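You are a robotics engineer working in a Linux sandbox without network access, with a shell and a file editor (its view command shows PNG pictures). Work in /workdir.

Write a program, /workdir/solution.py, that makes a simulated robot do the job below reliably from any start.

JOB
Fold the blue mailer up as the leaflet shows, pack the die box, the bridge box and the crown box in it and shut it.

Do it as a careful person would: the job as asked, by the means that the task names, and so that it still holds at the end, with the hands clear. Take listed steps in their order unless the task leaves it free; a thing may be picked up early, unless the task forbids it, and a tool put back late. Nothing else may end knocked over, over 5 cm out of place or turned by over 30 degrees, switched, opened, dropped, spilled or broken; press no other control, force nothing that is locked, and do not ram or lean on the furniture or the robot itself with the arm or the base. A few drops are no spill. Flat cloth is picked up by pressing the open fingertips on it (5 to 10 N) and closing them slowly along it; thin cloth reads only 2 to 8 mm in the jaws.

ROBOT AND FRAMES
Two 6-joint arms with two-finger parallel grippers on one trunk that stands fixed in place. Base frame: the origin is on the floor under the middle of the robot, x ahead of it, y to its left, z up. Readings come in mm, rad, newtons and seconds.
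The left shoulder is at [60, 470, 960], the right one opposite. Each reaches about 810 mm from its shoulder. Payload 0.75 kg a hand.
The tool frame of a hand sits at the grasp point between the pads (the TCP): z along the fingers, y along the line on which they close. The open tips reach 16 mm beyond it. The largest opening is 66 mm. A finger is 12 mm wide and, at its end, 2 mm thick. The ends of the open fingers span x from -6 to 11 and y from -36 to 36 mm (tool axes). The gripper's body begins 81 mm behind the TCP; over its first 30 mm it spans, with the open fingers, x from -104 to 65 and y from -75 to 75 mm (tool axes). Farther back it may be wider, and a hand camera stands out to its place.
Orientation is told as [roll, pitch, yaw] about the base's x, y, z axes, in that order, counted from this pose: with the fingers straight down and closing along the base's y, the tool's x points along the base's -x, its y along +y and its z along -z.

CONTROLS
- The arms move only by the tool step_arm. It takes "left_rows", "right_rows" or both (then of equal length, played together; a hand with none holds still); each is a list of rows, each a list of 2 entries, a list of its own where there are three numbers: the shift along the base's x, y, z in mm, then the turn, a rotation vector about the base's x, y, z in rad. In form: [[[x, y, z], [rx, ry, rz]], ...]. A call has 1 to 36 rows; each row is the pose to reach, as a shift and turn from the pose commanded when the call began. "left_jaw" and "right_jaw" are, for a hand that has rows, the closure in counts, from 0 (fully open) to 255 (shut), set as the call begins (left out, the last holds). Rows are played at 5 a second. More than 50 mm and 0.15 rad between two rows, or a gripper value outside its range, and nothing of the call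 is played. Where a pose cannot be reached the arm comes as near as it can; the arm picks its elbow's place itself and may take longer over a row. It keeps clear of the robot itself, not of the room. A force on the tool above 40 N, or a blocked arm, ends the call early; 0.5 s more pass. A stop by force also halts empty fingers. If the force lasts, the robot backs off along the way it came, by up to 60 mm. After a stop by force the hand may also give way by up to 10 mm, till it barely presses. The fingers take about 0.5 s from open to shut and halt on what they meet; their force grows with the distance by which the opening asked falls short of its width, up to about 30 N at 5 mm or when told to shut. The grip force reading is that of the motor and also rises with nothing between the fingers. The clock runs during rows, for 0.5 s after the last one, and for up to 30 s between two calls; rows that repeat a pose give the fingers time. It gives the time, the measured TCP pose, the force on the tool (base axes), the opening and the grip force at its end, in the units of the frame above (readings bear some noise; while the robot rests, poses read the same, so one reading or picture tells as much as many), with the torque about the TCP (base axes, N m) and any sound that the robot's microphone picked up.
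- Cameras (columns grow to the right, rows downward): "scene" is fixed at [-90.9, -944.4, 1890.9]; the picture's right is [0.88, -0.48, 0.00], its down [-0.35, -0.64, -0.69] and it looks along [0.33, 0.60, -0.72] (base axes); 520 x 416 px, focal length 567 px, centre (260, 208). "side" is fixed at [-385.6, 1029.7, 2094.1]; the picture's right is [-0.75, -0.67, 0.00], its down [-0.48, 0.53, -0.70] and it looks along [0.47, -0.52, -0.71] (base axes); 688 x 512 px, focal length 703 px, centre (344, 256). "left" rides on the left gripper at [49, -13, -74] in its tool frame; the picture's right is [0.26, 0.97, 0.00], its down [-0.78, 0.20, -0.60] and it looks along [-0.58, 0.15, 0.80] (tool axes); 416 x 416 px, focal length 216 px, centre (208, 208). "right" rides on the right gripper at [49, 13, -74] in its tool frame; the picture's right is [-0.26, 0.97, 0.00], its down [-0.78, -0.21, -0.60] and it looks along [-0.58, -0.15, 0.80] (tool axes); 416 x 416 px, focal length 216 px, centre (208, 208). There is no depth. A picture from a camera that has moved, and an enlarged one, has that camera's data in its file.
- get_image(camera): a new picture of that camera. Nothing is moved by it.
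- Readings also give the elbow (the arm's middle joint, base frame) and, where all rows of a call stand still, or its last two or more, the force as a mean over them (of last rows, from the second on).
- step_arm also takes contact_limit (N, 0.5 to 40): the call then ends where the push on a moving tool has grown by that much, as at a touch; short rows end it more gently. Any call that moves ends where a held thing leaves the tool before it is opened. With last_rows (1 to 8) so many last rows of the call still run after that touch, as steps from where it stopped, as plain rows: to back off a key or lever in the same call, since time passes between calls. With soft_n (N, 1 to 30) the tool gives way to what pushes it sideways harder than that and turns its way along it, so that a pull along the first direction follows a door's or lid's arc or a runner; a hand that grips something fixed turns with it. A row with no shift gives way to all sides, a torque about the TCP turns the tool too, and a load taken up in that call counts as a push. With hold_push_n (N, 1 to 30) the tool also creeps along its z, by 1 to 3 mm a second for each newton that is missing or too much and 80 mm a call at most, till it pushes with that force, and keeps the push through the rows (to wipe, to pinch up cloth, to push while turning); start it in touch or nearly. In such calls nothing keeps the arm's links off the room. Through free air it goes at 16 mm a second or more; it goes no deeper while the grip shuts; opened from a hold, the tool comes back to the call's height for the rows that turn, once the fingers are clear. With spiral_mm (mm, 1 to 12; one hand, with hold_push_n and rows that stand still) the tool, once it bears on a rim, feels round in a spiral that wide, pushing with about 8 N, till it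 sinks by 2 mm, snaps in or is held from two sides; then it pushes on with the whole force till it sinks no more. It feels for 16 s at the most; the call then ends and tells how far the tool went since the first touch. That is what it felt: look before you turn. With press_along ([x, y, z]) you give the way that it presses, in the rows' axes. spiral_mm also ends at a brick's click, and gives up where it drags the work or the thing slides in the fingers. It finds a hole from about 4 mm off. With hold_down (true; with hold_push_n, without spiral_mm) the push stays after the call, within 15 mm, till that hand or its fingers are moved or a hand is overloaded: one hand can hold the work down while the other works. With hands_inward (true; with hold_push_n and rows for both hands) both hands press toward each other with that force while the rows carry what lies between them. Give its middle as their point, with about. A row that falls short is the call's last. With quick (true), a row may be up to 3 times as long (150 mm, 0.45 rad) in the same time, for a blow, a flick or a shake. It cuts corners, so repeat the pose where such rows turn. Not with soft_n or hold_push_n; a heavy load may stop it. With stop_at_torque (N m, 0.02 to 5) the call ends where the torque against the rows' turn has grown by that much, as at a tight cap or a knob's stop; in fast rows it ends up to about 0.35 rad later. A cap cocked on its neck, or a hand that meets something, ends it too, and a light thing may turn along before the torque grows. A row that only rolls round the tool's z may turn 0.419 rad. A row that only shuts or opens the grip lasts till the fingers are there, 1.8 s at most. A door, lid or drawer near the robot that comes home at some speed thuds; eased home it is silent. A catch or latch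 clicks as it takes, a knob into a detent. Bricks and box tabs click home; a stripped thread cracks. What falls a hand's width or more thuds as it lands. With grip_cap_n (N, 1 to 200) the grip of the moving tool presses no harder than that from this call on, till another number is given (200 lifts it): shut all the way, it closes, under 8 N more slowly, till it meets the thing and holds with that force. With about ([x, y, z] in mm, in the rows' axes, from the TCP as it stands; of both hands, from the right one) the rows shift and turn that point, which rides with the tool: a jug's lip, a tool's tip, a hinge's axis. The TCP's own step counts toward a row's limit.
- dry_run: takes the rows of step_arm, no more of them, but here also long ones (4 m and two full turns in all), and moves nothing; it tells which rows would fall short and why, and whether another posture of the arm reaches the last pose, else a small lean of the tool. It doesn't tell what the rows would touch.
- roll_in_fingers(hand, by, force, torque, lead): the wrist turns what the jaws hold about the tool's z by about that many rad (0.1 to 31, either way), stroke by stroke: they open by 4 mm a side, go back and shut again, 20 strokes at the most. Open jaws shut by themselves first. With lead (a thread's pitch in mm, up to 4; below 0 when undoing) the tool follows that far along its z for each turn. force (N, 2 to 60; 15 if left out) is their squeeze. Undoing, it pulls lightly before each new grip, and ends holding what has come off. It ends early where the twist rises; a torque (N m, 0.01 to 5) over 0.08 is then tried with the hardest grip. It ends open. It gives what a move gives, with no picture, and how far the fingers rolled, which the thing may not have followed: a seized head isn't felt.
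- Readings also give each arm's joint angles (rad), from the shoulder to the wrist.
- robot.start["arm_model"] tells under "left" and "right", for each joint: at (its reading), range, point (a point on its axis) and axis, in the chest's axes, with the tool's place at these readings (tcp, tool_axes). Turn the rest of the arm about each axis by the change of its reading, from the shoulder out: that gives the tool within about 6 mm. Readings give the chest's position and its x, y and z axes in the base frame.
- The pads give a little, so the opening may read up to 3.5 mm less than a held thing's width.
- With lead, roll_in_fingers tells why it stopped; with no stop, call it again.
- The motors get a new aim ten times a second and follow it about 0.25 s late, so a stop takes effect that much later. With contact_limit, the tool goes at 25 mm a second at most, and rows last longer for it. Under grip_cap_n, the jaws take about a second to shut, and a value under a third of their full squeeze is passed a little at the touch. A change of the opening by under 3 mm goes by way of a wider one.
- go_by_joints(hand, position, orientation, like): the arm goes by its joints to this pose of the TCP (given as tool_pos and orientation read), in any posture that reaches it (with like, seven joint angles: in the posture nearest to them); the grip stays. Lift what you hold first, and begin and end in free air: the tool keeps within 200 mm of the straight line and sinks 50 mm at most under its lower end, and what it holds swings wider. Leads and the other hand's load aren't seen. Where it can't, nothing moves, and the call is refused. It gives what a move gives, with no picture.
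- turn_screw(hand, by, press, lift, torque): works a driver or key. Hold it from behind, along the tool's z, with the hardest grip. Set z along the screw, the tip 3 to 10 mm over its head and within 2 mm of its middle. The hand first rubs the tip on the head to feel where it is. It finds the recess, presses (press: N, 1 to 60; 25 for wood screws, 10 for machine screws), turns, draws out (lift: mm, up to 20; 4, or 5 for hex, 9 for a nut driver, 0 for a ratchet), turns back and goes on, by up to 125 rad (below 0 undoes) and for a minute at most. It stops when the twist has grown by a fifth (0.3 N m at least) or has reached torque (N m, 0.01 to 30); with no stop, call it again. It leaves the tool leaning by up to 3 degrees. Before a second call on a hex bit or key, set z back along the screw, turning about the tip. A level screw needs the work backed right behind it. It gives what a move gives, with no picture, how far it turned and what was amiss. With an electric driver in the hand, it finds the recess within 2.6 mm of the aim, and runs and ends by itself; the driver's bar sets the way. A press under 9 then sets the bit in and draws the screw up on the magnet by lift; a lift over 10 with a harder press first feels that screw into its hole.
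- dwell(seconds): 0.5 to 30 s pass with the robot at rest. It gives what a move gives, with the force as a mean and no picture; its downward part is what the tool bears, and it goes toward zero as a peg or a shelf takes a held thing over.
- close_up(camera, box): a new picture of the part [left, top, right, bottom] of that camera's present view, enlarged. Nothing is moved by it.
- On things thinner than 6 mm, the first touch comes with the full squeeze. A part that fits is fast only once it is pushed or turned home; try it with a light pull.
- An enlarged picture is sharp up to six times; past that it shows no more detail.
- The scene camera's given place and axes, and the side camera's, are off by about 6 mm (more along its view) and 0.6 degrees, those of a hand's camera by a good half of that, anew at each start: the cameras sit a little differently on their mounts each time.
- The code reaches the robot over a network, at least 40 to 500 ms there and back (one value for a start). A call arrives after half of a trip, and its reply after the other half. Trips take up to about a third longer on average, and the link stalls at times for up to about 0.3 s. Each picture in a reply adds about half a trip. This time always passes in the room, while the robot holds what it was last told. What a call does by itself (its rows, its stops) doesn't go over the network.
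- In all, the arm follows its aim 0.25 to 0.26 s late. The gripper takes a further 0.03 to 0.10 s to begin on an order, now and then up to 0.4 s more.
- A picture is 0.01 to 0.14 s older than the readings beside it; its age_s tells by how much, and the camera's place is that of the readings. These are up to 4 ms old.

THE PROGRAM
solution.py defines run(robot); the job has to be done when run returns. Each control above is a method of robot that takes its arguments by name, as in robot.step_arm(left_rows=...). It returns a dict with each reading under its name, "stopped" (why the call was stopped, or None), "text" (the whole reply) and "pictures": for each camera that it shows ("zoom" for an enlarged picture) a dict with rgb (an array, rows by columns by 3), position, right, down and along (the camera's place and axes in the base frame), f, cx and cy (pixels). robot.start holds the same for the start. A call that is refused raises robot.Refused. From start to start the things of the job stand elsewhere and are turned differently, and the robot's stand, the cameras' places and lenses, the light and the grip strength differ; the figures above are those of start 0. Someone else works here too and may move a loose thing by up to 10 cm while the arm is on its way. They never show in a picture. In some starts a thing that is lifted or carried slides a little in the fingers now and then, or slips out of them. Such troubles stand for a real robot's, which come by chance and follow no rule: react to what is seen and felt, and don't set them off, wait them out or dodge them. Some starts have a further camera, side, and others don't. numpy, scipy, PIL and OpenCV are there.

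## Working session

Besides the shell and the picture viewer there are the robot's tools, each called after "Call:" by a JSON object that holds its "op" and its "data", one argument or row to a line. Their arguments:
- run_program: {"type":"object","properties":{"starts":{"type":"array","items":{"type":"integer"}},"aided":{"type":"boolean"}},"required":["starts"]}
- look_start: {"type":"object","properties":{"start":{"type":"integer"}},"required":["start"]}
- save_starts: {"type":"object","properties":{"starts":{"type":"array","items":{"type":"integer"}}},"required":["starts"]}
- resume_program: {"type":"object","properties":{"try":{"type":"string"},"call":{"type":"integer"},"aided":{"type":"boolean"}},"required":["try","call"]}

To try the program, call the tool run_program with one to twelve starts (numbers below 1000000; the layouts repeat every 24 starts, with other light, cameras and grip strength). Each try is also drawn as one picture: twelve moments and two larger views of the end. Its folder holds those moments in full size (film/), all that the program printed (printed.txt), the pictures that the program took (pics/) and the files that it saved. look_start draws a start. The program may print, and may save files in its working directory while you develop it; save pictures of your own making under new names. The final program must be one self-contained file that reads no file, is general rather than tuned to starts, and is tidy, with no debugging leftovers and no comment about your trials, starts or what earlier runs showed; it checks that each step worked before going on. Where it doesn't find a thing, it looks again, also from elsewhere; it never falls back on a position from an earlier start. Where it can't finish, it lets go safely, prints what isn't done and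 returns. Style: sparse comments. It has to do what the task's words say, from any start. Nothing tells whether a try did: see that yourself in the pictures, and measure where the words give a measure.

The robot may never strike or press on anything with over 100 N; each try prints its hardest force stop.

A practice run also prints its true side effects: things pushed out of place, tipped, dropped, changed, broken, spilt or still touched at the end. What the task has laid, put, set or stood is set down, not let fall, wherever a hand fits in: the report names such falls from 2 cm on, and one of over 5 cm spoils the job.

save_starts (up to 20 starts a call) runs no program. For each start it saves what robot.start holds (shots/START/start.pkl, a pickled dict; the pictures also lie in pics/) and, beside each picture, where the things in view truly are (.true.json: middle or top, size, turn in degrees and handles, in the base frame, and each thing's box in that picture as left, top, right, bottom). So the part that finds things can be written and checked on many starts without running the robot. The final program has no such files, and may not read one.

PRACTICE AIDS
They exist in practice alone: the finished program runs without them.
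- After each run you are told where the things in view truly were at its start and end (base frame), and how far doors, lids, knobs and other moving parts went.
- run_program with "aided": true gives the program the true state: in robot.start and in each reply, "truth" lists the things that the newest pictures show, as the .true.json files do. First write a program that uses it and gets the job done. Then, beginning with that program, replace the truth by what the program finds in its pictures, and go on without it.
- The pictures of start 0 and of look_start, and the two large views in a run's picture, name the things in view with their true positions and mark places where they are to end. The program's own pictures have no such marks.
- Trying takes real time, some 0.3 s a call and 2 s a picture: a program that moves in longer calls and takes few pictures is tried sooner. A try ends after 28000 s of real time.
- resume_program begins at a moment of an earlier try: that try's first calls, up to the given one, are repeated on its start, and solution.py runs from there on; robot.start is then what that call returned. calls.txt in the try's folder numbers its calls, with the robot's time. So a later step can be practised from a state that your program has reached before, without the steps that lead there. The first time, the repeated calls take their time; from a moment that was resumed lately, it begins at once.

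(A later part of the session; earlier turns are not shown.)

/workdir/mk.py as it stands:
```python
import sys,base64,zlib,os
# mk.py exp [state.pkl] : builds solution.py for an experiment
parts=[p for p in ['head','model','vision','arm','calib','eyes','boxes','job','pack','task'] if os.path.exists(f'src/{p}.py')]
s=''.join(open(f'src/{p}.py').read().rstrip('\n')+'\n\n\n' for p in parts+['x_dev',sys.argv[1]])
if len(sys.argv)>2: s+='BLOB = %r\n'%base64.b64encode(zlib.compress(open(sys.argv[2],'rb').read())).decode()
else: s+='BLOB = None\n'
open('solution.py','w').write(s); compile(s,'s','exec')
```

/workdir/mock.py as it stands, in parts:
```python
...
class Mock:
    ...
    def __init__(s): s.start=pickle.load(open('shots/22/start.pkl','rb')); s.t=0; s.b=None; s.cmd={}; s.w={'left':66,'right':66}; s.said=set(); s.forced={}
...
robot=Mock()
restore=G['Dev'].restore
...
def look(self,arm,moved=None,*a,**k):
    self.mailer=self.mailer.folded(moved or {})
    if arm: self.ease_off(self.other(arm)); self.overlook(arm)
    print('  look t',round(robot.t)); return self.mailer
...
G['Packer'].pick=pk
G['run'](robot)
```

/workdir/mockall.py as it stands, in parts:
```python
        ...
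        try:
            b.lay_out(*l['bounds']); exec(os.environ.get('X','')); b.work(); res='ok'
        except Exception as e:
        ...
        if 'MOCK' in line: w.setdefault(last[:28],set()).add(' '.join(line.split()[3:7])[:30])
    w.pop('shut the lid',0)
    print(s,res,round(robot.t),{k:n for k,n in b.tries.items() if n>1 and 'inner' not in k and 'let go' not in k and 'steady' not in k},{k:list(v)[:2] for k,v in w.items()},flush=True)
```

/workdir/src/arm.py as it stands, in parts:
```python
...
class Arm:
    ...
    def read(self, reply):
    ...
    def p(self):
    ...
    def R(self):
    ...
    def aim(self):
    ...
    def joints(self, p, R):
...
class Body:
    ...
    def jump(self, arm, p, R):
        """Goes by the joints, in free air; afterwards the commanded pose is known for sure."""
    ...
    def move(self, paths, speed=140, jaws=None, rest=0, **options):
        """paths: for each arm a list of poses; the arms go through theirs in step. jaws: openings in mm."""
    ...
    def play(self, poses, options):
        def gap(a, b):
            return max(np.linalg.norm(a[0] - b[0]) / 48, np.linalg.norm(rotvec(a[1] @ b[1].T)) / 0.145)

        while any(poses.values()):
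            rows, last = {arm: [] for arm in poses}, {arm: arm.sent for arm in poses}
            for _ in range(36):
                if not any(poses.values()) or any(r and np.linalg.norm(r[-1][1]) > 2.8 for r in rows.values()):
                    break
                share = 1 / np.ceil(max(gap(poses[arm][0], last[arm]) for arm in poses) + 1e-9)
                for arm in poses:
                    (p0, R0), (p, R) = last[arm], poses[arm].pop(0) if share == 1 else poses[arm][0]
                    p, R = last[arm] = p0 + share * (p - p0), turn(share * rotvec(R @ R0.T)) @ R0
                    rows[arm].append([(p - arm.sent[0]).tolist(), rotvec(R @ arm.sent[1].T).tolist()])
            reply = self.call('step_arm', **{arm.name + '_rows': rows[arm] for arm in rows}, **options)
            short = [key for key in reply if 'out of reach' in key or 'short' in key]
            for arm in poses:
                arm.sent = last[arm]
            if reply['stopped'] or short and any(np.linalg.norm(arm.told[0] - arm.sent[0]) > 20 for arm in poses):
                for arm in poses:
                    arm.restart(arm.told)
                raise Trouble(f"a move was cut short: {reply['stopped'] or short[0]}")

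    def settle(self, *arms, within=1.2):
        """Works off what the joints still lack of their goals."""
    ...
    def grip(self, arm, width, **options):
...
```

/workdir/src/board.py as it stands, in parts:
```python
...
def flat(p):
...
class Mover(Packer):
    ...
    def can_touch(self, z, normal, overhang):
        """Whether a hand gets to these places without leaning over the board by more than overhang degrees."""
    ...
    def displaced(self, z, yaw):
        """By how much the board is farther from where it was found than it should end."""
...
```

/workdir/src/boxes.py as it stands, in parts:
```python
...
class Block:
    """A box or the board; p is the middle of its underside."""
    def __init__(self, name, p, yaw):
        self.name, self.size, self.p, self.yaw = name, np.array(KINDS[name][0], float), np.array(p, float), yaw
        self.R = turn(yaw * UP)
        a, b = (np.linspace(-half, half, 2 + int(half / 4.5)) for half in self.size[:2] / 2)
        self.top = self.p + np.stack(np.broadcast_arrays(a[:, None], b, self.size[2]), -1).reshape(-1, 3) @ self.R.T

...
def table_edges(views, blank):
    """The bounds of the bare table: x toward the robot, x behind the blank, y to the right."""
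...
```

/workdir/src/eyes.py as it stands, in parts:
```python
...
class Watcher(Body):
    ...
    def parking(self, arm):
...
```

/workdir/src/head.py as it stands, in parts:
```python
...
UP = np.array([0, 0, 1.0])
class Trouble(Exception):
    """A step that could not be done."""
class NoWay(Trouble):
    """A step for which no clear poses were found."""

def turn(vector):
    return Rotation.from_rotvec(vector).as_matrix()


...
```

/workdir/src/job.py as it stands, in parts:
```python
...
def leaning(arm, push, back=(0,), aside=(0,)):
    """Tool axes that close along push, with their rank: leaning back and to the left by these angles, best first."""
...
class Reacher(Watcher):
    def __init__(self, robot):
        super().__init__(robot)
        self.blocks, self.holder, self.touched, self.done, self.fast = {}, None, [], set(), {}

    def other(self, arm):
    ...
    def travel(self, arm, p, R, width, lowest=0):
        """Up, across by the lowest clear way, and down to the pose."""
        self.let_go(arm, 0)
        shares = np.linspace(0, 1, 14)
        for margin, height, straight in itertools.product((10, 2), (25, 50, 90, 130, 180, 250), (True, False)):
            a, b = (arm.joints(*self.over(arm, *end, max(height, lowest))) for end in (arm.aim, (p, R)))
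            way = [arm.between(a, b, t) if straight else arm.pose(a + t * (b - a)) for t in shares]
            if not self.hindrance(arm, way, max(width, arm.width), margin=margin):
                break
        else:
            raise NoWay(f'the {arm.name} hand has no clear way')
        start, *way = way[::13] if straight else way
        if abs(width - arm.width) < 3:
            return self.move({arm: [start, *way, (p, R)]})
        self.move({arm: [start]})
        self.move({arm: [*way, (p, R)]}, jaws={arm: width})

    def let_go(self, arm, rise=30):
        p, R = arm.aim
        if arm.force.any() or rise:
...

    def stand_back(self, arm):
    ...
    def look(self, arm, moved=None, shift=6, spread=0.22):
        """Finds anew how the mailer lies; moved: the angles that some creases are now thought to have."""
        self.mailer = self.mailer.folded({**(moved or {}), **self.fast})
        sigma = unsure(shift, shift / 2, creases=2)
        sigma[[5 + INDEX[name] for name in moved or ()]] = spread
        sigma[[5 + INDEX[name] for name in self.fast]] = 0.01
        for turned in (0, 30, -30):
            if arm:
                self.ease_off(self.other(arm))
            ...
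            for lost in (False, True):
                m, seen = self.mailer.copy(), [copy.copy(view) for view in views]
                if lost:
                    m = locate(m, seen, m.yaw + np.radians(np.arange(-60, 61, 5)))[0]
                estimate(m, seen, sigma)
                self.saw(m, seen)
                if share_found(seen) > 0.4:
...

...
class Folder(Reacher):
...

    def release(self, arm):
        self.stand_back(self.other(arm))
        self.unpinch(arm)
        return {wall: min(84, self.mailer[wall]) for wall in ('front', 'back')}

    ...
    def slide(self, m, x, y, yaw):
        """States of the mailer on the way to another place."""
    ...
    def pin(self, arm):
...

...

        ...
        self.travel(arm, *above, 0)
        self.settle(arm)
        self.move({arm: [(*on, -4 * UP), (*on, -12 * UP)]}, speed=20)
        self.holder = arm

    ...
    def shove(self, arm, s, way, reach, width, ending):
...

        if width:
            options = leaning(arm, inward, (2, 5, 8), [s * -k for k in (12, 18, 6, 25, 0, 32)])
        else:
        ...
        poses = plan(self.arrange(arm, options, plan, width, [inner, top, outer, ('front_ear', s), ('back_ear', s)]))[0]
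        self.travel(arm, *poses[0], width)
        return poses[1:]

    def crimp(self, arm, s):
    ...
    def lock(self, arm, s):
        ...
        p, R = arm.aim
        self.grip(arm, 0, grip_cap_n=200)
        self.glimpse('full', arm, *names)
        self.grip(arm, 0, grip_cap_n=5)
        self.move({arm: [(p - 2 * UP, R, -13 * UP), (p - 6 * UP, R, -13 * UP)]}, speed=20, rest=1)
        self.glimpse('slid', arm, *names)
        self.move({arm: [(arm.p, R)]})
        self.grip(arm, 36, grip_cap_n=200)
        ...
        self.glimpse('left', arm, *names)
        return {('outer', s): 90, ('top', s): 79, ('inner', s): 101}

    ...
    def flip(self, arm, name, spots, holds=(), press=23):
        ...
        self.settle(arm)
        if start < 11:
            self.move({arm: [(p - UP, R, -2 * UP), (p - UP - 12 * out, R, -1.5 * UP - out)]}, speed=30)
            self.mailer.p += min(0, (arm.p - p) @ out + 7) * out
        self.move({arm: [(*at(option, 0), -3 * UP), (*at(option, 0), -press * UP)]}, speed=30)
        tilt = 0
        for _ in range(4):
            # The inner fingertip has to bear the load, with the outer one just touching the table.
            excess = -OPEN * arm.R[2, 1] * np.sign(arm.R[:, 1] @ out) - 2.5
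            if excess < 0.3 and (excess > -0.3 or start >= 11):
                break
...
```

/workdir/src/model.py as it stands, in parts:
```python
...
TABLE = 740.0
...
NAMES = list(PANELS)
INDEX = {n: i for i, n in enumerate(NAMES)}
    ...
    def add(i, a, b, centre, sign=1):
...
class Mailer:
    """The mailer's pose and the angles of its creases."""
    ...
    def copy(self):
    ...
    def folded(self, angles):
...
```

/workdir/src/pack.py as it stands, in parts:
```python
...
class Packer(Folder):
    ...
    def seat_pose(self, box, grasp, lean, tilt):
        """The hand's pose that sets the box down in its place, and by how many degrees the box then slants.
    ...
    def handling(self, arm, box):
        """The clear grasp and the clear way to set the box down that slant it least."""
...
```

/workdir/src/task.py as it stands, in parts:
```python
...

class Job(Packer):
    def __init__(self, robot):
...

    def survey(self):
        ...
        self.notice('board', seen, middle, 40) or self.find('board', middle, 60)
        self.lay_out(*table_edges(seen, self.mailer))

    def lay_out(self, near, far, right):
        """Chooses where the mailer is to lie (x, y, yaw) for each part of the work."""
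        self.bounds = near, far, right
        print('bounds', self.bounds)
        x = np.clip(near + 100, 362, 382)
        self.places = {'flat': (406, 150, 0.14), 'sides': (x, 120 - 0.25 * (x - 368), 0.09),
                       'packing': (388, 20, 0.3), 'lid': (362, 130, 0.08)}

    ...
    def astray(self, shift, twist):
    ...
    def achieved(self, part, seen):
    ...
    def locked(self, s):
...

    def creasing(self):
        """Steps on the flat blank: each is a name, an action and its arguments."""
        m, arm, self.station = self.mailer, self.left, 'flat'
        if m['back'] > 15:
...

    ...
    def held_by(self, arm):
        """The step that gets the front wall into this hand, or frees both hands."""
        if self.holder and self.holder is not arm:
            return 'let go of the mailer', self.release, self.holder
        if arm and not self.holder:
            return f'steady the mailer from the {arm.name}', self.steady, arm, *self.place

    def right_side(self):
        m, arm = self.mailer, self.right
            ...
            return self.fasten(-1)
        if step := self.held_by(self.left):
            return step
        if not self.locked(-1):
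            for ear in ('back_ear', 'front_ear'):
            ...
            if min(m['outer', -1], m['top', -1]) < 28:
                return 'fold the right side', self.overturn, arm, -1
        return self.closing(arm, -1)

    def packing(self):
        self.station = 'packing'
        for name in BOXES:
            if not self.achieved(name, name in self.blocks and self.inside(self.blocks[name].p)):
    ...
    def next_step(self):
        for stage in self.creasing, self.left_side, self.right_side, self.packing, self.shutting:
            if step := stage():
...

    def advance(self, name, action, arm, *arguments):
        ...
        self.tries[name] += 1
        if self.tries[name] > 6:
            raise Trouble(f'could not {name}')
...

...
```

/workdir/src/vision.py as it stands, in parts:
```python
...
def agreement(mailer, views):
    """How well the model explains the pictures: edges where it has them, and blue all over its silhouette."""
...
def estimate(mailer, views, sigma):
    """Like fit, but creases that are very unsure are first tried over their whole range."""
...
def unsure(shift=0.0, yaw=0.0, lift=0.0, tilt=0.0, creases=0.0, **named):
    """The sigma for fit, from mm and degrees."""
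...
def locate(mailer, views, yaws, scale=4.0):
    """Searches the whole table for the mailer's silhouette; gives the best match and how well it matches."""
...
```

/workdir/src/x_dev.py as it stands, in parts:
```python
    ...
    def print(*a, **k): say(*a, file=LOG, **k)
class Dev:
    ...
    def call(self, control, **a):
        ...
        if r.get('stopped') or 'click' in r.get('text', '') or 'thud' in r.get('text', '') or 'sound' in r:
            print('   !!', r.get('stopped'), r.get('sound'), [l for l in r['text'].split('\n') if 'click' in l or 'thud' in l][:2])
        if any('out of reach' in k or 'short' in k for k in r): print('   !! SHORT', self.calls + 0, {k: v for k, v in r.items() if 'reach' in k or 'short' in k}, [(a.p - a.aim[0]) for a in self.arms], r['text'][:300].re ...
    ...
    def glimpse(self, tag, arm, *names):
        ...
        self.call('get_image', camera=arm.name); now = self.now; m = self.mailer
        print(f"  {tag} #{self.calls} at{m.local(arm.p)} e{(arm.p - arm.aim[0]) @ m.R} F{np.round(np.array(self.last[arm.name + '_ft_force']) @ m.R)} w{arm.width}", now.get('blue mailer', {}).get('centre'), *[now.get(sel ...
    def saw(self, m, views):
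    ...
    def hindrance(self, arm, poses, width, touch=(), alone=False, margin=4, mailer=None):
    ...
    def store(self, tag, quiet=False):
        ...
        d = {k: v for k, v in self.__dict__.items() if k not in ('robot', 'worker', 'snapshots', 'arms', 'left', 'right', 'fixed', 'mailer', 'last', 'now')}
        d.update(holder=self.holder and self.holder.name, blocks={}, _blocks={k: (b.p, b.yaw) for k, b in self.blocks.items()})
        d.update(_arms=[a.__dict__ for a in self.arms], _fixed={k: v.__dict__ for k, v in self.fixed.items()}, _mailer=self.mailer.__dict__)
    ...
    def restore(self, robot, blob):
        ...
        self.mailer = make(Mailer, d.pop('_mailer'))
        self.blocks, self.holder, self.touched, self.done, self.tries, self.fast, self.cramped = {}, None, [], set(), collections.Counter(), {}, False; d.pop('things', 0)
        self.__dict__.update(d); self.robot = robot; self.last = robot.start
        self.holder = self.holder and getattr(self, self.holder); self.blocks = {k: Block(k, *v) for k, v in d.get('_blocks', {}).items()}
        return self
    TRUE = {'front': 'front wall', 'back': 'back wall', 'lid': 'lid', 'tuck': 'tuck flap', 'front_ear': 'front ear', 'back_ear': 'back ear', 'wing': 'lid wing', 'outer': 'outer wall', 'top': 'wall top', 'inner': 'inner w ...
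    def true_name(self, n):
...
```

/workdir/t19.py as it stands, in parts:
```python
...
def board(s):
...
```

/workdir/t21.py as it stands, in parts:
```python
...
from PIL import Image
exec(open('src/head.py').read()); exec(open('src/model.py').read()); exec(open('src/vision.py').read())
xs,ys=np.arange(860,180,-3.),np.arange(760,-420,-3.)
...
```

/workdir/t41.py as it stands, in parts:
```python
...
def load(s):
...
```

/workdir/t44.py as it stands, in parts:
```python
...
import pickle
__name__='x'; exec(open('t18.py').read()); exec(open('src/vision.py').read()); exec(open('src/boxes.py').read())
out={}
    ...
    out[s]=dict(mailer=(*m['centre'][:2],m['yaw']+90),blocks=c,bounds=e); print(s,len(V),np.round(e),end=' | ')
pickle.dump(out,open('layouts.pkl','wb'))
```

```bash
cd /workdir; sed -i "s/'pack','task'/'pack','board','task'/" mk.py; python - <<'E'
def sub(path, pairs):
    s=open(path).read()
    for a,b in pairs:
        assert s.count(a)==1,(s.count(a),a)
        s=s.replace(a,b)
    open(path,'w').write(s)
open('ed.py','w').write('''def sub(path, *pairs):
    s=open('src/'+path+'.py').read()
    for a,b in zip(pairs[::2],pairs[1::2]):
        assert s.count(a)==1,(s.count(a),a)
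        s=s.replace(a,b)
    open('src/'+path+'.py','w').write(s)
''')
sub('src/job.py',[
("""        self.let_go(arm, 0)
        shares""","""        self.let_go(arm, 0)
        self.resync(arm)
        shares"""),
("""    def let_go(self, arm, rise=30):""","""    def resync(self, arm):
        \"\"\"A stop leaves the commanded pose unknown, which shows as a lasting lag; in free air a jump mends that.\"\"\"
        lag = np.abs(arm.q - arm.goal)[2:] / [0.022, 0.016, 0.014, 0.02]
        if lag.max() > 1 and arm.aim[0][2] > TABLE + 70 and not self.hindrance(arm, [arm.aim], arm.width, margin=15):
            print('   resync', arm.name, lag)
            with contextlib.suppress(self.robot.Refused):
                self.jump(arm, *arm.aim)

    def let_go(self, arm, rise=30):"""),
("""self.done, self.fast = {}, None, [], set(), {}""","""self.done, self.fast = {}, None, [], set(), {}
        self.guesses = []"""),
("""        self.mailer = self.mailer.folded({**(moved or {}), **self.fast})
        sigma = unsure(shift, shift / 2, creases=2)
        sigma[[5 + INDEX[name] for name in moved or ()]] = spread
        sigma[[5 + INDEX[name] for name in self.fast]] = 0.01
""","""        guesses = [self.mailer.folded({**(moved or {}), **guess, **self.fast}) for guess in self.guesses or [{}]]
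        self.mailer, self.guesses = guesses[0], []
        sigma = unsure(shift, shift / 2, creases=2)
        sigma[[5 + INDEX[name] for name in moved or ()]] = spread if len(guesses) == 1 else 0.1
        sigma[[5 + INDEX[name] for name in self.fast]] = 0.01

        def judge(m, views, lost):
            m, views = m.copy(), [copy.copy(view) for view in views]
            if lost:
                m = locate(m, views, m.yaw + np.radians(np.arange(-60, 61, 5)))[0]
            estimate(m, views, sigma)
            return agreement(m, views), m, views

"""),
("""                m, seen = self.mailer.copy(), [copy.copy(view) for view in views]
                if lost:
                    m = locate(m, seen, m.yaw + np.radians(np.arange(-60, 61, 5)))[0]
                estimate(m, seen, sigma)
""","""                results = [judge(guess, views, lost) for guess in guesses]
                _, m, seen = max(results, key=lambda result: result[0])
                if len(results) > 1: print('   guesses', [round(r[0]) for r in results])
"""),
("""    def release(self, arm):
        self.stand_back(self.other(arm))
""","""    def bring(self, arm, *place):
        \"\"\"Slides the mailer to this place with the hand that holds it.\"\"\"
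        (p, R), m, force = arm.aim, self.mailer, arm.force
        states = self.slide(m, *place)
        poses = [(state.p + state.R @ m.R.T @ (p - m.p) + UP, state.R @ m.R.T @ R) for state in states]
        if self.hindrance(arm, poses[-1:], 6, NAMES, mailer=states[-1]):
            raise NoWay('the holding hand does not get there')
        self.move({arm: poses + [(poses[-1][0] - UP, poses[-1][1], force)]}, speed=50)
        self.mailer = states[-1]
        return {}

    def release(self, arm, *place):
        self.stand_back(self.other(arm))
        with contextlib.suppress(NoWay):
            self.bring(arm, *place)
"""),
("leaning(arm, inward, (2, 5, 8), ","leaning(arm, inward, (2, 5), "),
("""        self.travel(arm, *poses[0], width)
        return poses[1:]""","""        self.travel(arm, *poses[0], width)
        self.settle(arm, within=2)
        return poses[1:]"""),
("""        self.settle(arm)
        self.grip(arm, 17)
""","""        self.settle(arm)
"""),
("""        self.grip(arm, 0, grip_cap_n=200)
        self.glimpse('full', arm, *names)
        self.grip(arm, 0, grip_cap_n=5)
        self.move({arm: [(p - 2 * UP, R, -13 * UP), (p - 6 * UP, R, -13 * UP)]}, speed=20, rest=1)
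        self.glimpse('slid', arm, *names)
""","""        self.guesses = [dict(zip(names, angles)) for angles in ((90, 79, 101), (51, 48, 65))]
        with contextlib.suppress(Stopped):
            self.grip(arm, 17)
        with contextlib.suppress(Stopped):
            self.grip(arm, 0, grip_cap_n=200)
        self.glimpse('full', arm, *names)
        with contextlib.suppress(Stopped):
            self.grip(arm, 0, grip_cap_n=5)
            self.move({arm: [(p - 2 * UP, R, -13 * UP), (p - 6 * UP, R, -13 * UP)]}, speed=20, rest=1)
        self.glimpse('slid', arm, *names)
"""),
("        return {('outer', s): 90, ('top', s): 79, ('inner', s): 101}","        return self.guesses[0]"),
("""        if start < 11:
            self.move({arm: [(p - UP, R, -2 * UP), (p - UP - 12 * out, R, -1.5 * UP - out)]}, speed=30)
            self.mailer.p += min(0, (arm.p - p) @ out + 7) * out
""","""        if start < 11:
            self.move({arm: [(p - UP, R, -2 * UP)]}, speed=30)
            for push in 12, 17, 23, 30:
                self.move({arm: [(p - UP - push * out, R, -1.5 * UP - out)]}, speed=30)
                print('     slid', round((p - arm.p) @ out, 1))
                if (p - arm.p) @ out > 9.5:
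                    break
            self.mailer.p += min(0, (arm.p - p) @ out + 7) * out
"""),
])
sub('src/head.py',[('''def turn(vector):''','''class Stopped(Trouble):
    """A move that the robot ended early."""


def turn(vector):''')])
sub('src/arm.py',[('raise Trouble(f"a move was cut short','raise Stopped(f"a move was cut short')])
sub('src/task.py',[
("class Job(Packer):","class Job(Mover):"),
("""    def lay_out(self, near, far, right):""","""    def lay_out(self, near, right):"""),
("""        self.bounds = near, far, right
        print('bounds', self.bounds)
""","""        self.near, self.right_edge, self.home = near, right, self.blocks['board']
        print('bounds', near, right)
"""),
("""self.lay_out(*table_edges(seen, self.mailer))""","""self.lay_out(*table_edges(seen, self.mailer)[::2])"""),
("""'packing': (388""","""'right lock': (360, 100, 0.09), 'packing': (388"""),
("""    def creasing(self):""","""    def clearing(self):
        \"\"\"Each stage gives its next step, as a name, an action and its arguments, or nothing once it is done.\"\"\"
        (x, y, yaw), board = self.places['sides'], self.blocks['board']
        awkward = self.awkward([Mailer(*self.places['flat']), Mailer(x - 6, y - 8, yaw)])

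        def fault(z, yaw):
            normal = np.exp(1j * yaw) * np.sign(((flat(self.home.p) - z) * np.exp(-1j * yaw)).real)
            stranded = (self.displaced(z, yaw) > 14) & ~self.can_touch(z - 46 * normal, normal, 28)
            return 3 * awkward(z, yaw) + 0.1 * self.displaced(z, yaw) + 40 * stranded

        name = 'push the board aside'
        if not self.achieved(name, awkward(*board.spot) < 6 or self.tries[name] == 6):
            return name, self.push_board, self.left, fault

    def tidying(self):
        if 'board moved' in self.done and self.displaced(*self.blocks['board'].spot) > 14:
            return 'push the board back', self.push_board, self.left, lambda z, yaw: 2 * self.displaced(z, yaw)

    def creasing(self):"""),
("""        \"\"\"Steps on the flat blank: each is a name, an action and its arguments.\"\"\"
""",""),
("return 'let go of the mailer', self.release, self.holder","return 'let go of the mailer', self.release, self.holder, *self.place"),
("""        if arm and not self.holder:
""","""        if arm and not self.holder:
            if self.astray(22, 9):
                return f'bring the mailer into place for the {self.station}', self.shift, self.left, *self.place
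"""),
("""        if step := self.held_by(self.left):
            return step
        if not self.locked(-1):""","""        if 'right side folded' in self.done:
            self.station = 'right lock'
        if step := self.held_by(self.left):
            return step
        if not self.locked(-1):"""),
("""                return 'fold the right side', self.overturn, arm, -1
""","""                return 'fold the right side', self.overturn, arm, -1
            self.done.add('right side folded')
            self.station = 'right lock'
            if self.astray(9, 5) and self.tries['draw the mailer to the right hand'] < 2:
                return 'draw the mailer to the right hand', self.bring, self.left, *self.place
"""),
("for stage in self.creasing, self.left_side, self.right_side, self.packing, self.shutting:","for stage in self.clearing, self.creasing, self.left_side, self.right_side, self.packing, self.shutting, self.tidying:"),
("        if self.tries[name] > 6:","        if self.tries[name] > 6 + 6 * (action == self.release):"),
])
sub('src/boxes.py',[("""        self.R = turn(yaw * UP)
""","""        self.R, self.spot = turn(yaw * UP), (np.array(complex(*p[:2])), np.array(yaw))
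""")])
sub('src/x_dev.py',[("d.pop('things', 0)","self.guesses = []; d.pop('things', 0)"),
("        d.update(holder=","        d.update(home=None, _home=(self.home.p, self.home.yaw))\n        d.update(holder="),
("        return self\n","        if '_home' in d: self.home = Block('board', *d['_home'])\n        return self\n"),
("print('   !!', r.get('stopped'), r.get('sound'),","print('   !!', self.calls, (r.get('stopped') or '')[:75], r.get('stopped') and [np.round(r[a + '_ft_force']) for a in ('left', 'right')],"),
("now.get('blue mailer', {}).get('centre'), *[now","now.get('dispatch board' if tag == 'push' else 'blue mailer', {}).get('centre'), now.get('dispatch board', {}).get('yaw') if tag == 'push' else '', *[now"),
])
s=open('mockall.py').read().replace("b.lay_out(*l['bounds'])","b.lay_out(*l['bounds'][::2])").replace("'inner' not in k and","'inner' not in k and").replace("w.pop('shut the lid',0)","[w.pop(k,0) for k in ('shut the lid','lock the left side','lock the right side','bring the mailer to the boxe')]")
s=s.replace("if n>1 and","if (n>1 or 'board' in k) and")
open('mockall.py','w').write(s)
s=open('mock.py').read().replace("self.mailer=self.mailer.folded(moved or {})","self.mailer=self.mailer.folded(moved or {}); self.guesses=[]")
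open('mock.py','w').write(s)
E
python mk.py e49;  (python mockall.py 0 3 7 19 21 22 > a.txt &  python mockall.py 1 6 13 14 15 20 23 > b.txt; wait); cat a.txt b.txt | cut -c1-330; grep -H '^   push' mock{0,3,7,19,21,1,6,13,14,15,20,23}.txt
```

```text
0 ok 862 {'push the board aside': 2, 'push the board back': 1} {'fold the right back ear': ['hands 20 apart'], 'pack the die box': ["right body near ('wing',"]}
3 ok 940 {'push the board aside': 3, 'push the board back': 3} {'fold the right back ear': ['hands 20 apart'], 'pack the die box': ['right joint limit ['], 'pack the bridge box': ["right body near ('wing',"]}
7 ok 828 {'push the board aside': 1, 'push the board back': 1} {'fold the right back ear': ['hands 20 apart'], 'pack the die box': ["right body near ('wing',"]}
19 ok 971 {'push the board aside': 3, 'push the board back': 3} {'pack the die box': ['right joint limit ['], 'pack the bridge box': ["right body near ('wing',"]}
21 Trouble('could not pack the crown box') 715 {'push the board aside': 1, 'pack the crown box': 7, 'packing': 6, 'make room to pack the crown box': 5} {}
22 ok 782 {} {}
1 Trouble('could not pack the crown box') 716 {'push the board aside': 1, 'pack the crown box': 7, 'packing': 6, 'make room to pack the crown box': 5} {'fold the right back ear': ['hands 20 apart']}
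6 ok 930 {'push the board aside': 4, 'push the board back': 1} {'fold the right back ear': ['hands 20 apart']}
13 ok 837 {'push the board aside': 1} {'pack the die box': ["right body near ('wing',"]}
14 ok 832 {'push the board aside': 1, 'push the board back': 1} {'fold the right back ear': ['hands 20 apart']}
15 ok 804 {'push the board aside': 1} {}
20 ok 803 {'push the board aside': 1} {}
23 ok 807 {'push the board aside': 1} {}
mock0.txt:   push right (24-120j) (12+16j) from [455.6 -49.3] -66.0 expect [469.5 -46. ] -62.0
mock0.txt:   push right (-42.5-20j) (98+21j) from [469.5 -46. ] -62.0 expect [ 537.3 -117.5] -55.0
mock0.txt:   push right (42.5-0j) (-98-21j) from [ 537.3 -117.5] -55.0 expect [467.6 -47.2] -61.0
mock3.txt:   push right (-42.5-100j) (60+0j) from [528.8 -56.2] -108.0 expect [527.9 -85.8] -91.0
mock3.txt:   push right (24-120j) (16+37j) from [527.9 -85.8] -91.0 expect [560.4 -87.4] -83.0
mock3.txt:   push right (-42.5-100j) (60+0j) from [560.4 -87.4] -83.0 expect [ 571.9 -114.7] -66.0
mock3.txt:   push right (42.5-0j) (-27-12j) from [ 571.9 -114.7] -66.0 expect [551.6 -93.8] -69.0
mock3.txt:   push right (42.5-60j) (-90+0j) from [551.6 -93.8] -69.0 expect [540.8 -31.3] -93.0
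mock3.txt:   push left (-42.5+40j) (20+4j) from [540.8 -31.3] -93.0 expect [540.9 -47.6] -97.0
mock7.txt:   push right (-42.5-60j) (100+0j) from [512.  -76.6] -99.0 expect [ 513.9 -146.3] -72.0
mock7.txt:   push right (42.5-40j) (-80+0j) from [ 513.9 -146.3] -72.0 expect [503.7 -79.5] -89.0
mock19.txt:   push right (24-120j) (49+110j) from [443.4 -44.2] -123.0 expect [517.3 -91.7] -98.0
mock19.txt:   push right (-0-120j) (35+49j) from [517.3 -91.7] -98.0 expect [ 561.6 -108.8] -86.0
mock19.txt:   push right (-42.5-100j) (10+0j) from [ 561.6 -108.8] -86.0 expect [ 563.9 -113.7] -83.0
mock19.txt:   push right (42.5-40j) (-68-15j) from [ 563.9 -113.7] -83.0 expect [553.5 -59.4] -100.0
mock19.txt:   push right (-42.5+40j) (49-10j) from [553.5 -59.4] -100.0 expect [530.5 -99.2] -108.0
mock19.txt:   push right (24+120j) -100j from [530.5 -99.2] -108.0 expect [443.7 -55.7] -115.0
mock21.txt:   push left (-0-120j) (-25+117j) from [532.2 -18. ] -178.0 expect [ 540.5 -133.4] -188.0
mock1.txt:   push left (-0-120j) 30j from [ 540.5 -117.7] 157.0 expect [ 528.7 -145.3] 157.0
mock6.txt:   push right (-42.5-100j) (20-4j) from [613.7 -99.7] 34.0 expect [621.4 -94.8] 40.0
mock6.txt:   push left (42.5+100j) (-30+0j) from [621.4 -94.8] 40.0 expect [ 613.4 -108.4] 48.0
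mock6.txt:   push left (42.5+80j) (-50+0j) from [ 613.4 -108.4] 48.0 expect [ 599.8 -135.7] 62.0
mock6.txt:   push right (42.5+100j) (-40+0j) from [ 599.8 -135.7] 62.0 expect [ 596.5 -156. ] 74.0
mock6.txt:   push right (-42.5+80j) (90+0j) from [ 596.5 -156. ] 74.0 expect [ 621.1 -110.2] 48.0
mock13.txt:   push right (-24+120j) (12-27j) from [ 554.  -115.1] 14.0 expect [ 568.5 -140.6] 12.0
mock14.txt:   push right (42.5+20j) (-59-12j) from [ 474.  -127.4] 81.0 expect [ 480.1 -186.4] 85.0
mock14.txt:   push right (-42.5+0j) (50+0j) from [ 480.1 -186.4] 85.0 expect [ 484.7 -136.6] 85.0
mock15.txt:   push right (42.5+100j) (-50+0j) from [ 366.1 -138.2] 79.0 expect [ 368.9 -163.2] 93.0
mock20.txt:   push right (-42.5+0j) (30+0j) from [ 411.7 -138.6] -69.0 expect [ 422.5 -166.6] -69.0
mock23.txt:   push right (42.5+20j) (-30+0j) from [ 409.1 -151.3] 80.0 expect [ 406.4 -180.1] 83.0
```

```bash
cd /workdir; grep -A8 '^pack the die' mock3.txt | head -14 | cut -c1-150; X="
import types
oh=b.hindrance; C=G['collections'].Counter()
def hh(arm,poses,width,touch=(),*a,**k):
    w=oh(arm,poses,width,touch,*a,**k)
    if 'crown box' in touch: C[len(touch),w]+=1
    return w
b.hindrance=hh
import atexit; atexit.register(lambda C=C,b=b: sys.stderr.write(str(C)+str(list(b.grasps(b.right,b.blocks['crown box'])))+'\n'))
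" python mockall.py 21 1 2>&1 | cut -c1-600; grep -A3 '^pack the crown' mock21.txt | head
```

```text
pack the die box
   grasp (180, -36, 8) seat (24, 15) slant 19
   MOCK call 290 right joint limit [ 0.7  0.4  2.1  0.3  0.2 -3. ]
  look t 623
pack the bridge box
   MOCK call 297 right body near ('wing', -1)
   grasp (180, -12, 0) seat (20, 12) slant 14
   MOCK call 299 right body near ('wing', -1)
  look t 648
21 Trouble('could not pack the crown box') 715 {'push the board aside': 1, 'pack the crown box': 7, 'packing': 6, 'make room to pack the crown box': 5} {}
1 Trouble('could not pack the crown box') 716 {'push the board aside': 1, 'pack the crown box': 7, 'packing': 6, 'make room to pack the crown box': 5} {'fold the right back ear': ['hands 20 apart']}
Counter({(3, 'the card'): 241, (3, None): 173, (2, 'the card'): 156, (3, 'the platform'): 68, (3, 'the joints'): 24, (4, None): 1})[(0, -36, 0), (0, -32, 0), (0, -28, 0), (0, -24, 0), (0, -20, 0), (0, -16, 0), (0, -12, 4), (90, 20, 8), (90, 24, 8), (90, 28, 8), (90, 32, 8), (90, 36, 8), (90, 40, 8), (180, 12, -8), (180, 16, 0), (180, 20, 0), (180, 24, 0), (180, 28, 0), (180, 32, 0), (180, 36, 0), (180, 40, 0), (270, -36, -8), (270, -32, -8), (270, -28, -8), (270, -24, -8), (270, -20, -8)]
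Counter({(3, 'the card'): 241, (3, None): 173, (2, 'the card'): 162, (3, 'the platform'): 68, (3, 'the joints'): 24, (4, None): 1})[(0, -36, 0), (0, -32, 0), (0, -28, 0), (0, -24, 0), (0, -20, 0), (0, -16, 4), (0, -12, 8), (90, 16, 8), (90, 20, 8), (90, 24, 4), (90, 28, 4), (90, 32, 0), (90, 36, 0), (90, 40, 0), (180, 16, -4), (180, 20, 0), (180, 24, 0), (180, 28, 0), (180, 32, 0), (180, 36, 0), (180, 40, 0), (270, -36, 0), (270, -32, 0), (270, -28, -4), (270, -24, -4), (270, -20, -4), (270, -16, -8)]
pack the crown box
could not pack the crown box: the crown box is out of reach
make room to pack the crown box
  look t 632
pack the crown box
could not pack the crown box: the crown box is out of reach
make room to pack the crown box
  look t 648
pack the crown box
could not pack the crown box: the crown box is out of reach
```

```bash
cd /workdir; cat > t45.py <<'E'
import sys
src_=open('mock.py').read().replace("G['run'](robot)\n","").replace("G['run'](robot)","")
exec(src_); L_=pickle.load(open('layouts.pkl','rb'))
import base64,zlib,itertools
BLOB=base64.b64encode(zlib.compress(open('runs/108_start12/state_511.pkl','rb').read()))
robot.__init__(); b=G['X'].__new__(G['X']).restore(robot,BLOB)
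for a in b.arms: a.offset*=0
b.left.goal=b.left.joints(*b.parking(b.left))
m0=b.mailer.copy()
cases={'crown21':('crown box',(548,-48),-194),'crown1':('crown box',(561,-68),151),'die13':('die box',(550,-62),18),'die0':('die box',(605,-72),-49),'bri0':('bridge box',(535,-120),-55)}
name,c,yaw=cases[sys.argv[1]]
box=G['Block'](name,(*c,745),np.radians(yaw)); b.blocks={name:box}
for t in (0,.15,.3,.45):
  for x in (365,388):
    row=[]
    for y in (20,40,60,80):
        b.mailer=b.slide(m0,x,y,t)[-1]
        try: g,s=b.handling(b.right,box); row.append(f'{b.seat_pose(box,g,*s)[2]:3.0f}/{g[2]:2d}')
        except G['NoWay']: row.append('   -  ')
    print(sys.argv[1],t,x,*row,flush=True)
E
(python t45.py crown21 > a.txt; python t45.py die13 >> a.txt) & (python t45.py crown1 >b.txt; python t45.py die0 >> b.txt); wait; paste a.txt b.txt
```

```text
crown21 0 365  12/ 0  12/ 0  12/ 0   9/ 0	crown1 0 365   9/ 0   9/ 0   9/ 0   5/ 0
crown21 0 388    -      -    48/ 0    -  	crown1 0 388   9/ 0   9/ 0   9/ 0    -  
crown21 0.15 365    -    16/ 8  12/ 0  12/ 0	crown1 0.15 365   9/ 0   9/ 0   9/ 0   9/ 0
crown21 0.15 388    -      -    28/ 0  12/ 0	crown1 0.15 388    -      -    28/ 0   5/ 0
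crown21 0.3 365    -    28/ 0  16/ 0  12/ 0	crown1 0.3 365    -    40/ 0   9/ 0   9/ 0
crown21 0.3 388    -    28/ 0  20/ 0   9/ 0	crown1 0.3 388    -    28/ 0  16/ 0   5/ 0
crown21 0.45 365  40/ 0  20/ 0  12/ 0  12/ 0	crown1 0.45 365  28/ 0  20/ 0   9/ 0   9/ 0
crown21 0.45 388  40/ 0  16/ 0  12/ 0  28/ 0	crown1 0.45 388  40/ 0  16/ 0   9/ 0  24/ 0
die13 0 365  12/ 8  12/ 8  12/ 8  15/ 8	die0 0 365  19/-4  19/-4  19/-4  19/-4
die13 0 388  13/ 8  13/ 8  15/ 8  16/ 8	die0 0 388  19/-4  19/-4  19/-4  19/-4
die13 0.15 365  12/ 8  12/ 8  12/ 8  15/ 8	die0 0.15 365  19/-4  19/-4  19/-4  19/-4
die13 0.15 388  16/ 8  13/ 8  12/ 8  16/ 8	die0 0.15 388  19/-4  19/-4  19/-4  19/-4
die13 0.3 365  13/ 8  12/ 8  12/ 8  15/ 8	die0 0.3 365  19/-4  19/-4  19/-4  19/-4
die13 0.3 388  14/ 8  12/ 8  12/ 8  16/ 8	die0 0.3 388  30/ 0  19/-4  19/-4  19/-4
die13 0.45 365  12/ 8  12/ 8  12/ 8  12/ 8	die0 0.45 365  19/-4  19/-4  19/-4  19/-4
die13 0.45 388  19/ 8  17/ 8  13/ 8  16/ 8	die0 0.45 388    -    19/-4  19/-4  19/-4
```

```bash
cd /workdir; cat > t46.py <<'E'
import sys
src_=open('mock.py').read().replace("G['run'](robot)\n","").replace("G['run'](robot)","")
exec(src_); L_=pickle.load(open('layouts.pkl','rb'))
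import base64,zlib,itertools
BLOB=base64.b64encode(zlib.compress(open('runs/108_start12/state_511.pkl','rb').read()))
robot.__init__(); b=G['X'].__new__(G['X']).restore(robot,BLOB)
for a in b.arms: a.offset*=0
b.left.goal=b.left.joints(*b.parking(b.left))
m0=b.mailer.copy()
for s in map(int,sys.argv[1:]):
    row=[]
    for place in ((388,20,.3),(368,20,.1),(366,45,.15),(366,70,.25)):
        b.blocks={k:G['Block'](k,(*c,740 if k=='board' else 745),np.radians(y)) for k,(c,y) in L_[s]['blocks'].items()}
        b.mailer=b.slide(m0,*place)[-1]
        for name in G['BOXES']:
            box=b.blocks[name]
            try: g,t=b.handling(b.right,box); row.append(f'{b.seat_pose(box,g,*t)[2]:2.0f}')
            except G['NoWay']: row.append(' -')
            del b.blocks[name]
        row.append('|')
    print(f'{s:2d}',*row,flush=True)
E
python t46.py 2 4 5 8 9 10 > a.txt & python t46.py 11 12 16 17 18 22 > b.txt; wait; cat a.txt b.txt
```

```text
 2 12 12  3 | 12 12  5 | 12 12  3 | 12 12  3 |
 4 14 13  3 | 13 12  3 | 13 13  3 | 17 13  3 |
 5 17 23  3 | 17 23  3 | 17 23  3 | 17 13  3 |
 8 13 13  3 | 13 13  3 | 13 13  3 | 12 13  3 |
 9 20 13  3 | 12 12  3 | 12 13  3 | 14 13  3 |
10 12 12  9 | 12 12  9 | 12 12  9 | 12 12  9 |
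11 12 12  3 | 12 12  3 | 12 12  3 | 12 12  3 |
12 12 12  3 | 12 12  3 | 12 12  3 | 12 12  3 |
16 13 12  3 | 13 12  3 | 13 12  3 | 13 12  3 |
17 12 20  5 | 13 12  5 | 12 13  5 | 12 12  5 |
18 12 12  3 | 12 12  3 | 12 12  3 | 12 12  3 |
22 12 13  3 | 12 13  3 | 12 13  3 | 12 12  3 |
```

```bash
cd /workdir; sed -i "s/'packing': (388, 20, 0.3)/'packing': (366, 58, 0.15)/" src/task.py; python mk.py e49;  (python mockall.py 0 3 7 19 21 22 5 9 > a.txt &  python mockall.py 1 6 13 14 15 17 20 23 > b.txt; wait); cat a.txt b.txt | cut -c1-330; grep -v '^ ' mock22.txt | tr '\n' ';'
```

```text
0 ok 870 {'push the board aside': 2, 'push the board back': 1} {'fold the right back ear': ['hands 20 apart']}
3 ok 939 {'push the board aside': 3, 'push the board back': 3} {'fold the right back ear': ['hands 20 apart']}
7 ok 829 {'push the board aside': 1, 'push the board back': 1} {'fold the right back ear': ['hands 20 apart']}
19 ok 967 {'push the board aside': 3, 'push the board back': 3} {}
21 ok 945 {'push the board aside': 1, 'push the board back': 4} {}
22 ok 782 {} {}
5 ok 822 {'fold the front wall': 2} {'fold the front wall': ['hands 18 apart'], 'fold the right back ear': ['hands 20 apart']}
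9 ok 782 {} {}
1 ok 845 {'push the board aside': 1} {'fold the right back ear': ['hands 20 apart']}
6 ok 927 {'push the board aside': 4, 'push the board back': 1} {'fold the right back ear': ['hands 20 apart']}
13 ok 832 {'push the board aside': 1} {}
14 ok 831 {'push the board aside': 1, 'push the board back': 1} {'fold the right back ear': ['hands 20 apart']}
15 ok 803 {'push the board aside': 1} {}
17 ok 803 {'push the board aside': 1} {'fold the right back ear': ['hands 20 apart']}
20 ok 803 {'push the board aside': 1} {}
23 ok 805 {'push the board aside': 1} {}
bounds 238.0 -318.0;raise the left back ear;rock 54;fold the left back ear;bring the blank into place;raise the left inner wall;rock 54;raise the left inner wall;rock 54;raise the front wall;rock 54;fold the front wall;fold the left front ear;prop the front wall on its right ear;move the blank between the hands;fold the back wall;fold the left outer wall;hook 50;stand the back wall up;fold the left wall top;lock the left side;press the left side home;let go of the mailer;steady the mailer from the left;fold the right back ear;fold the right front ear;fold the right side;draw the mailer to the right hand;lock the right side;press the right side home;let go of the mailer;pack the die box;pack the bridge box;pack the crown box;bring the mailer into place for the lid;steady the mailer from the left;fold the tuck flap;fold the right wing;let go of the mailer;steady the mailer from the right;fold the left wing;let go of the mailer;shut the lid;press the lid home;
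```

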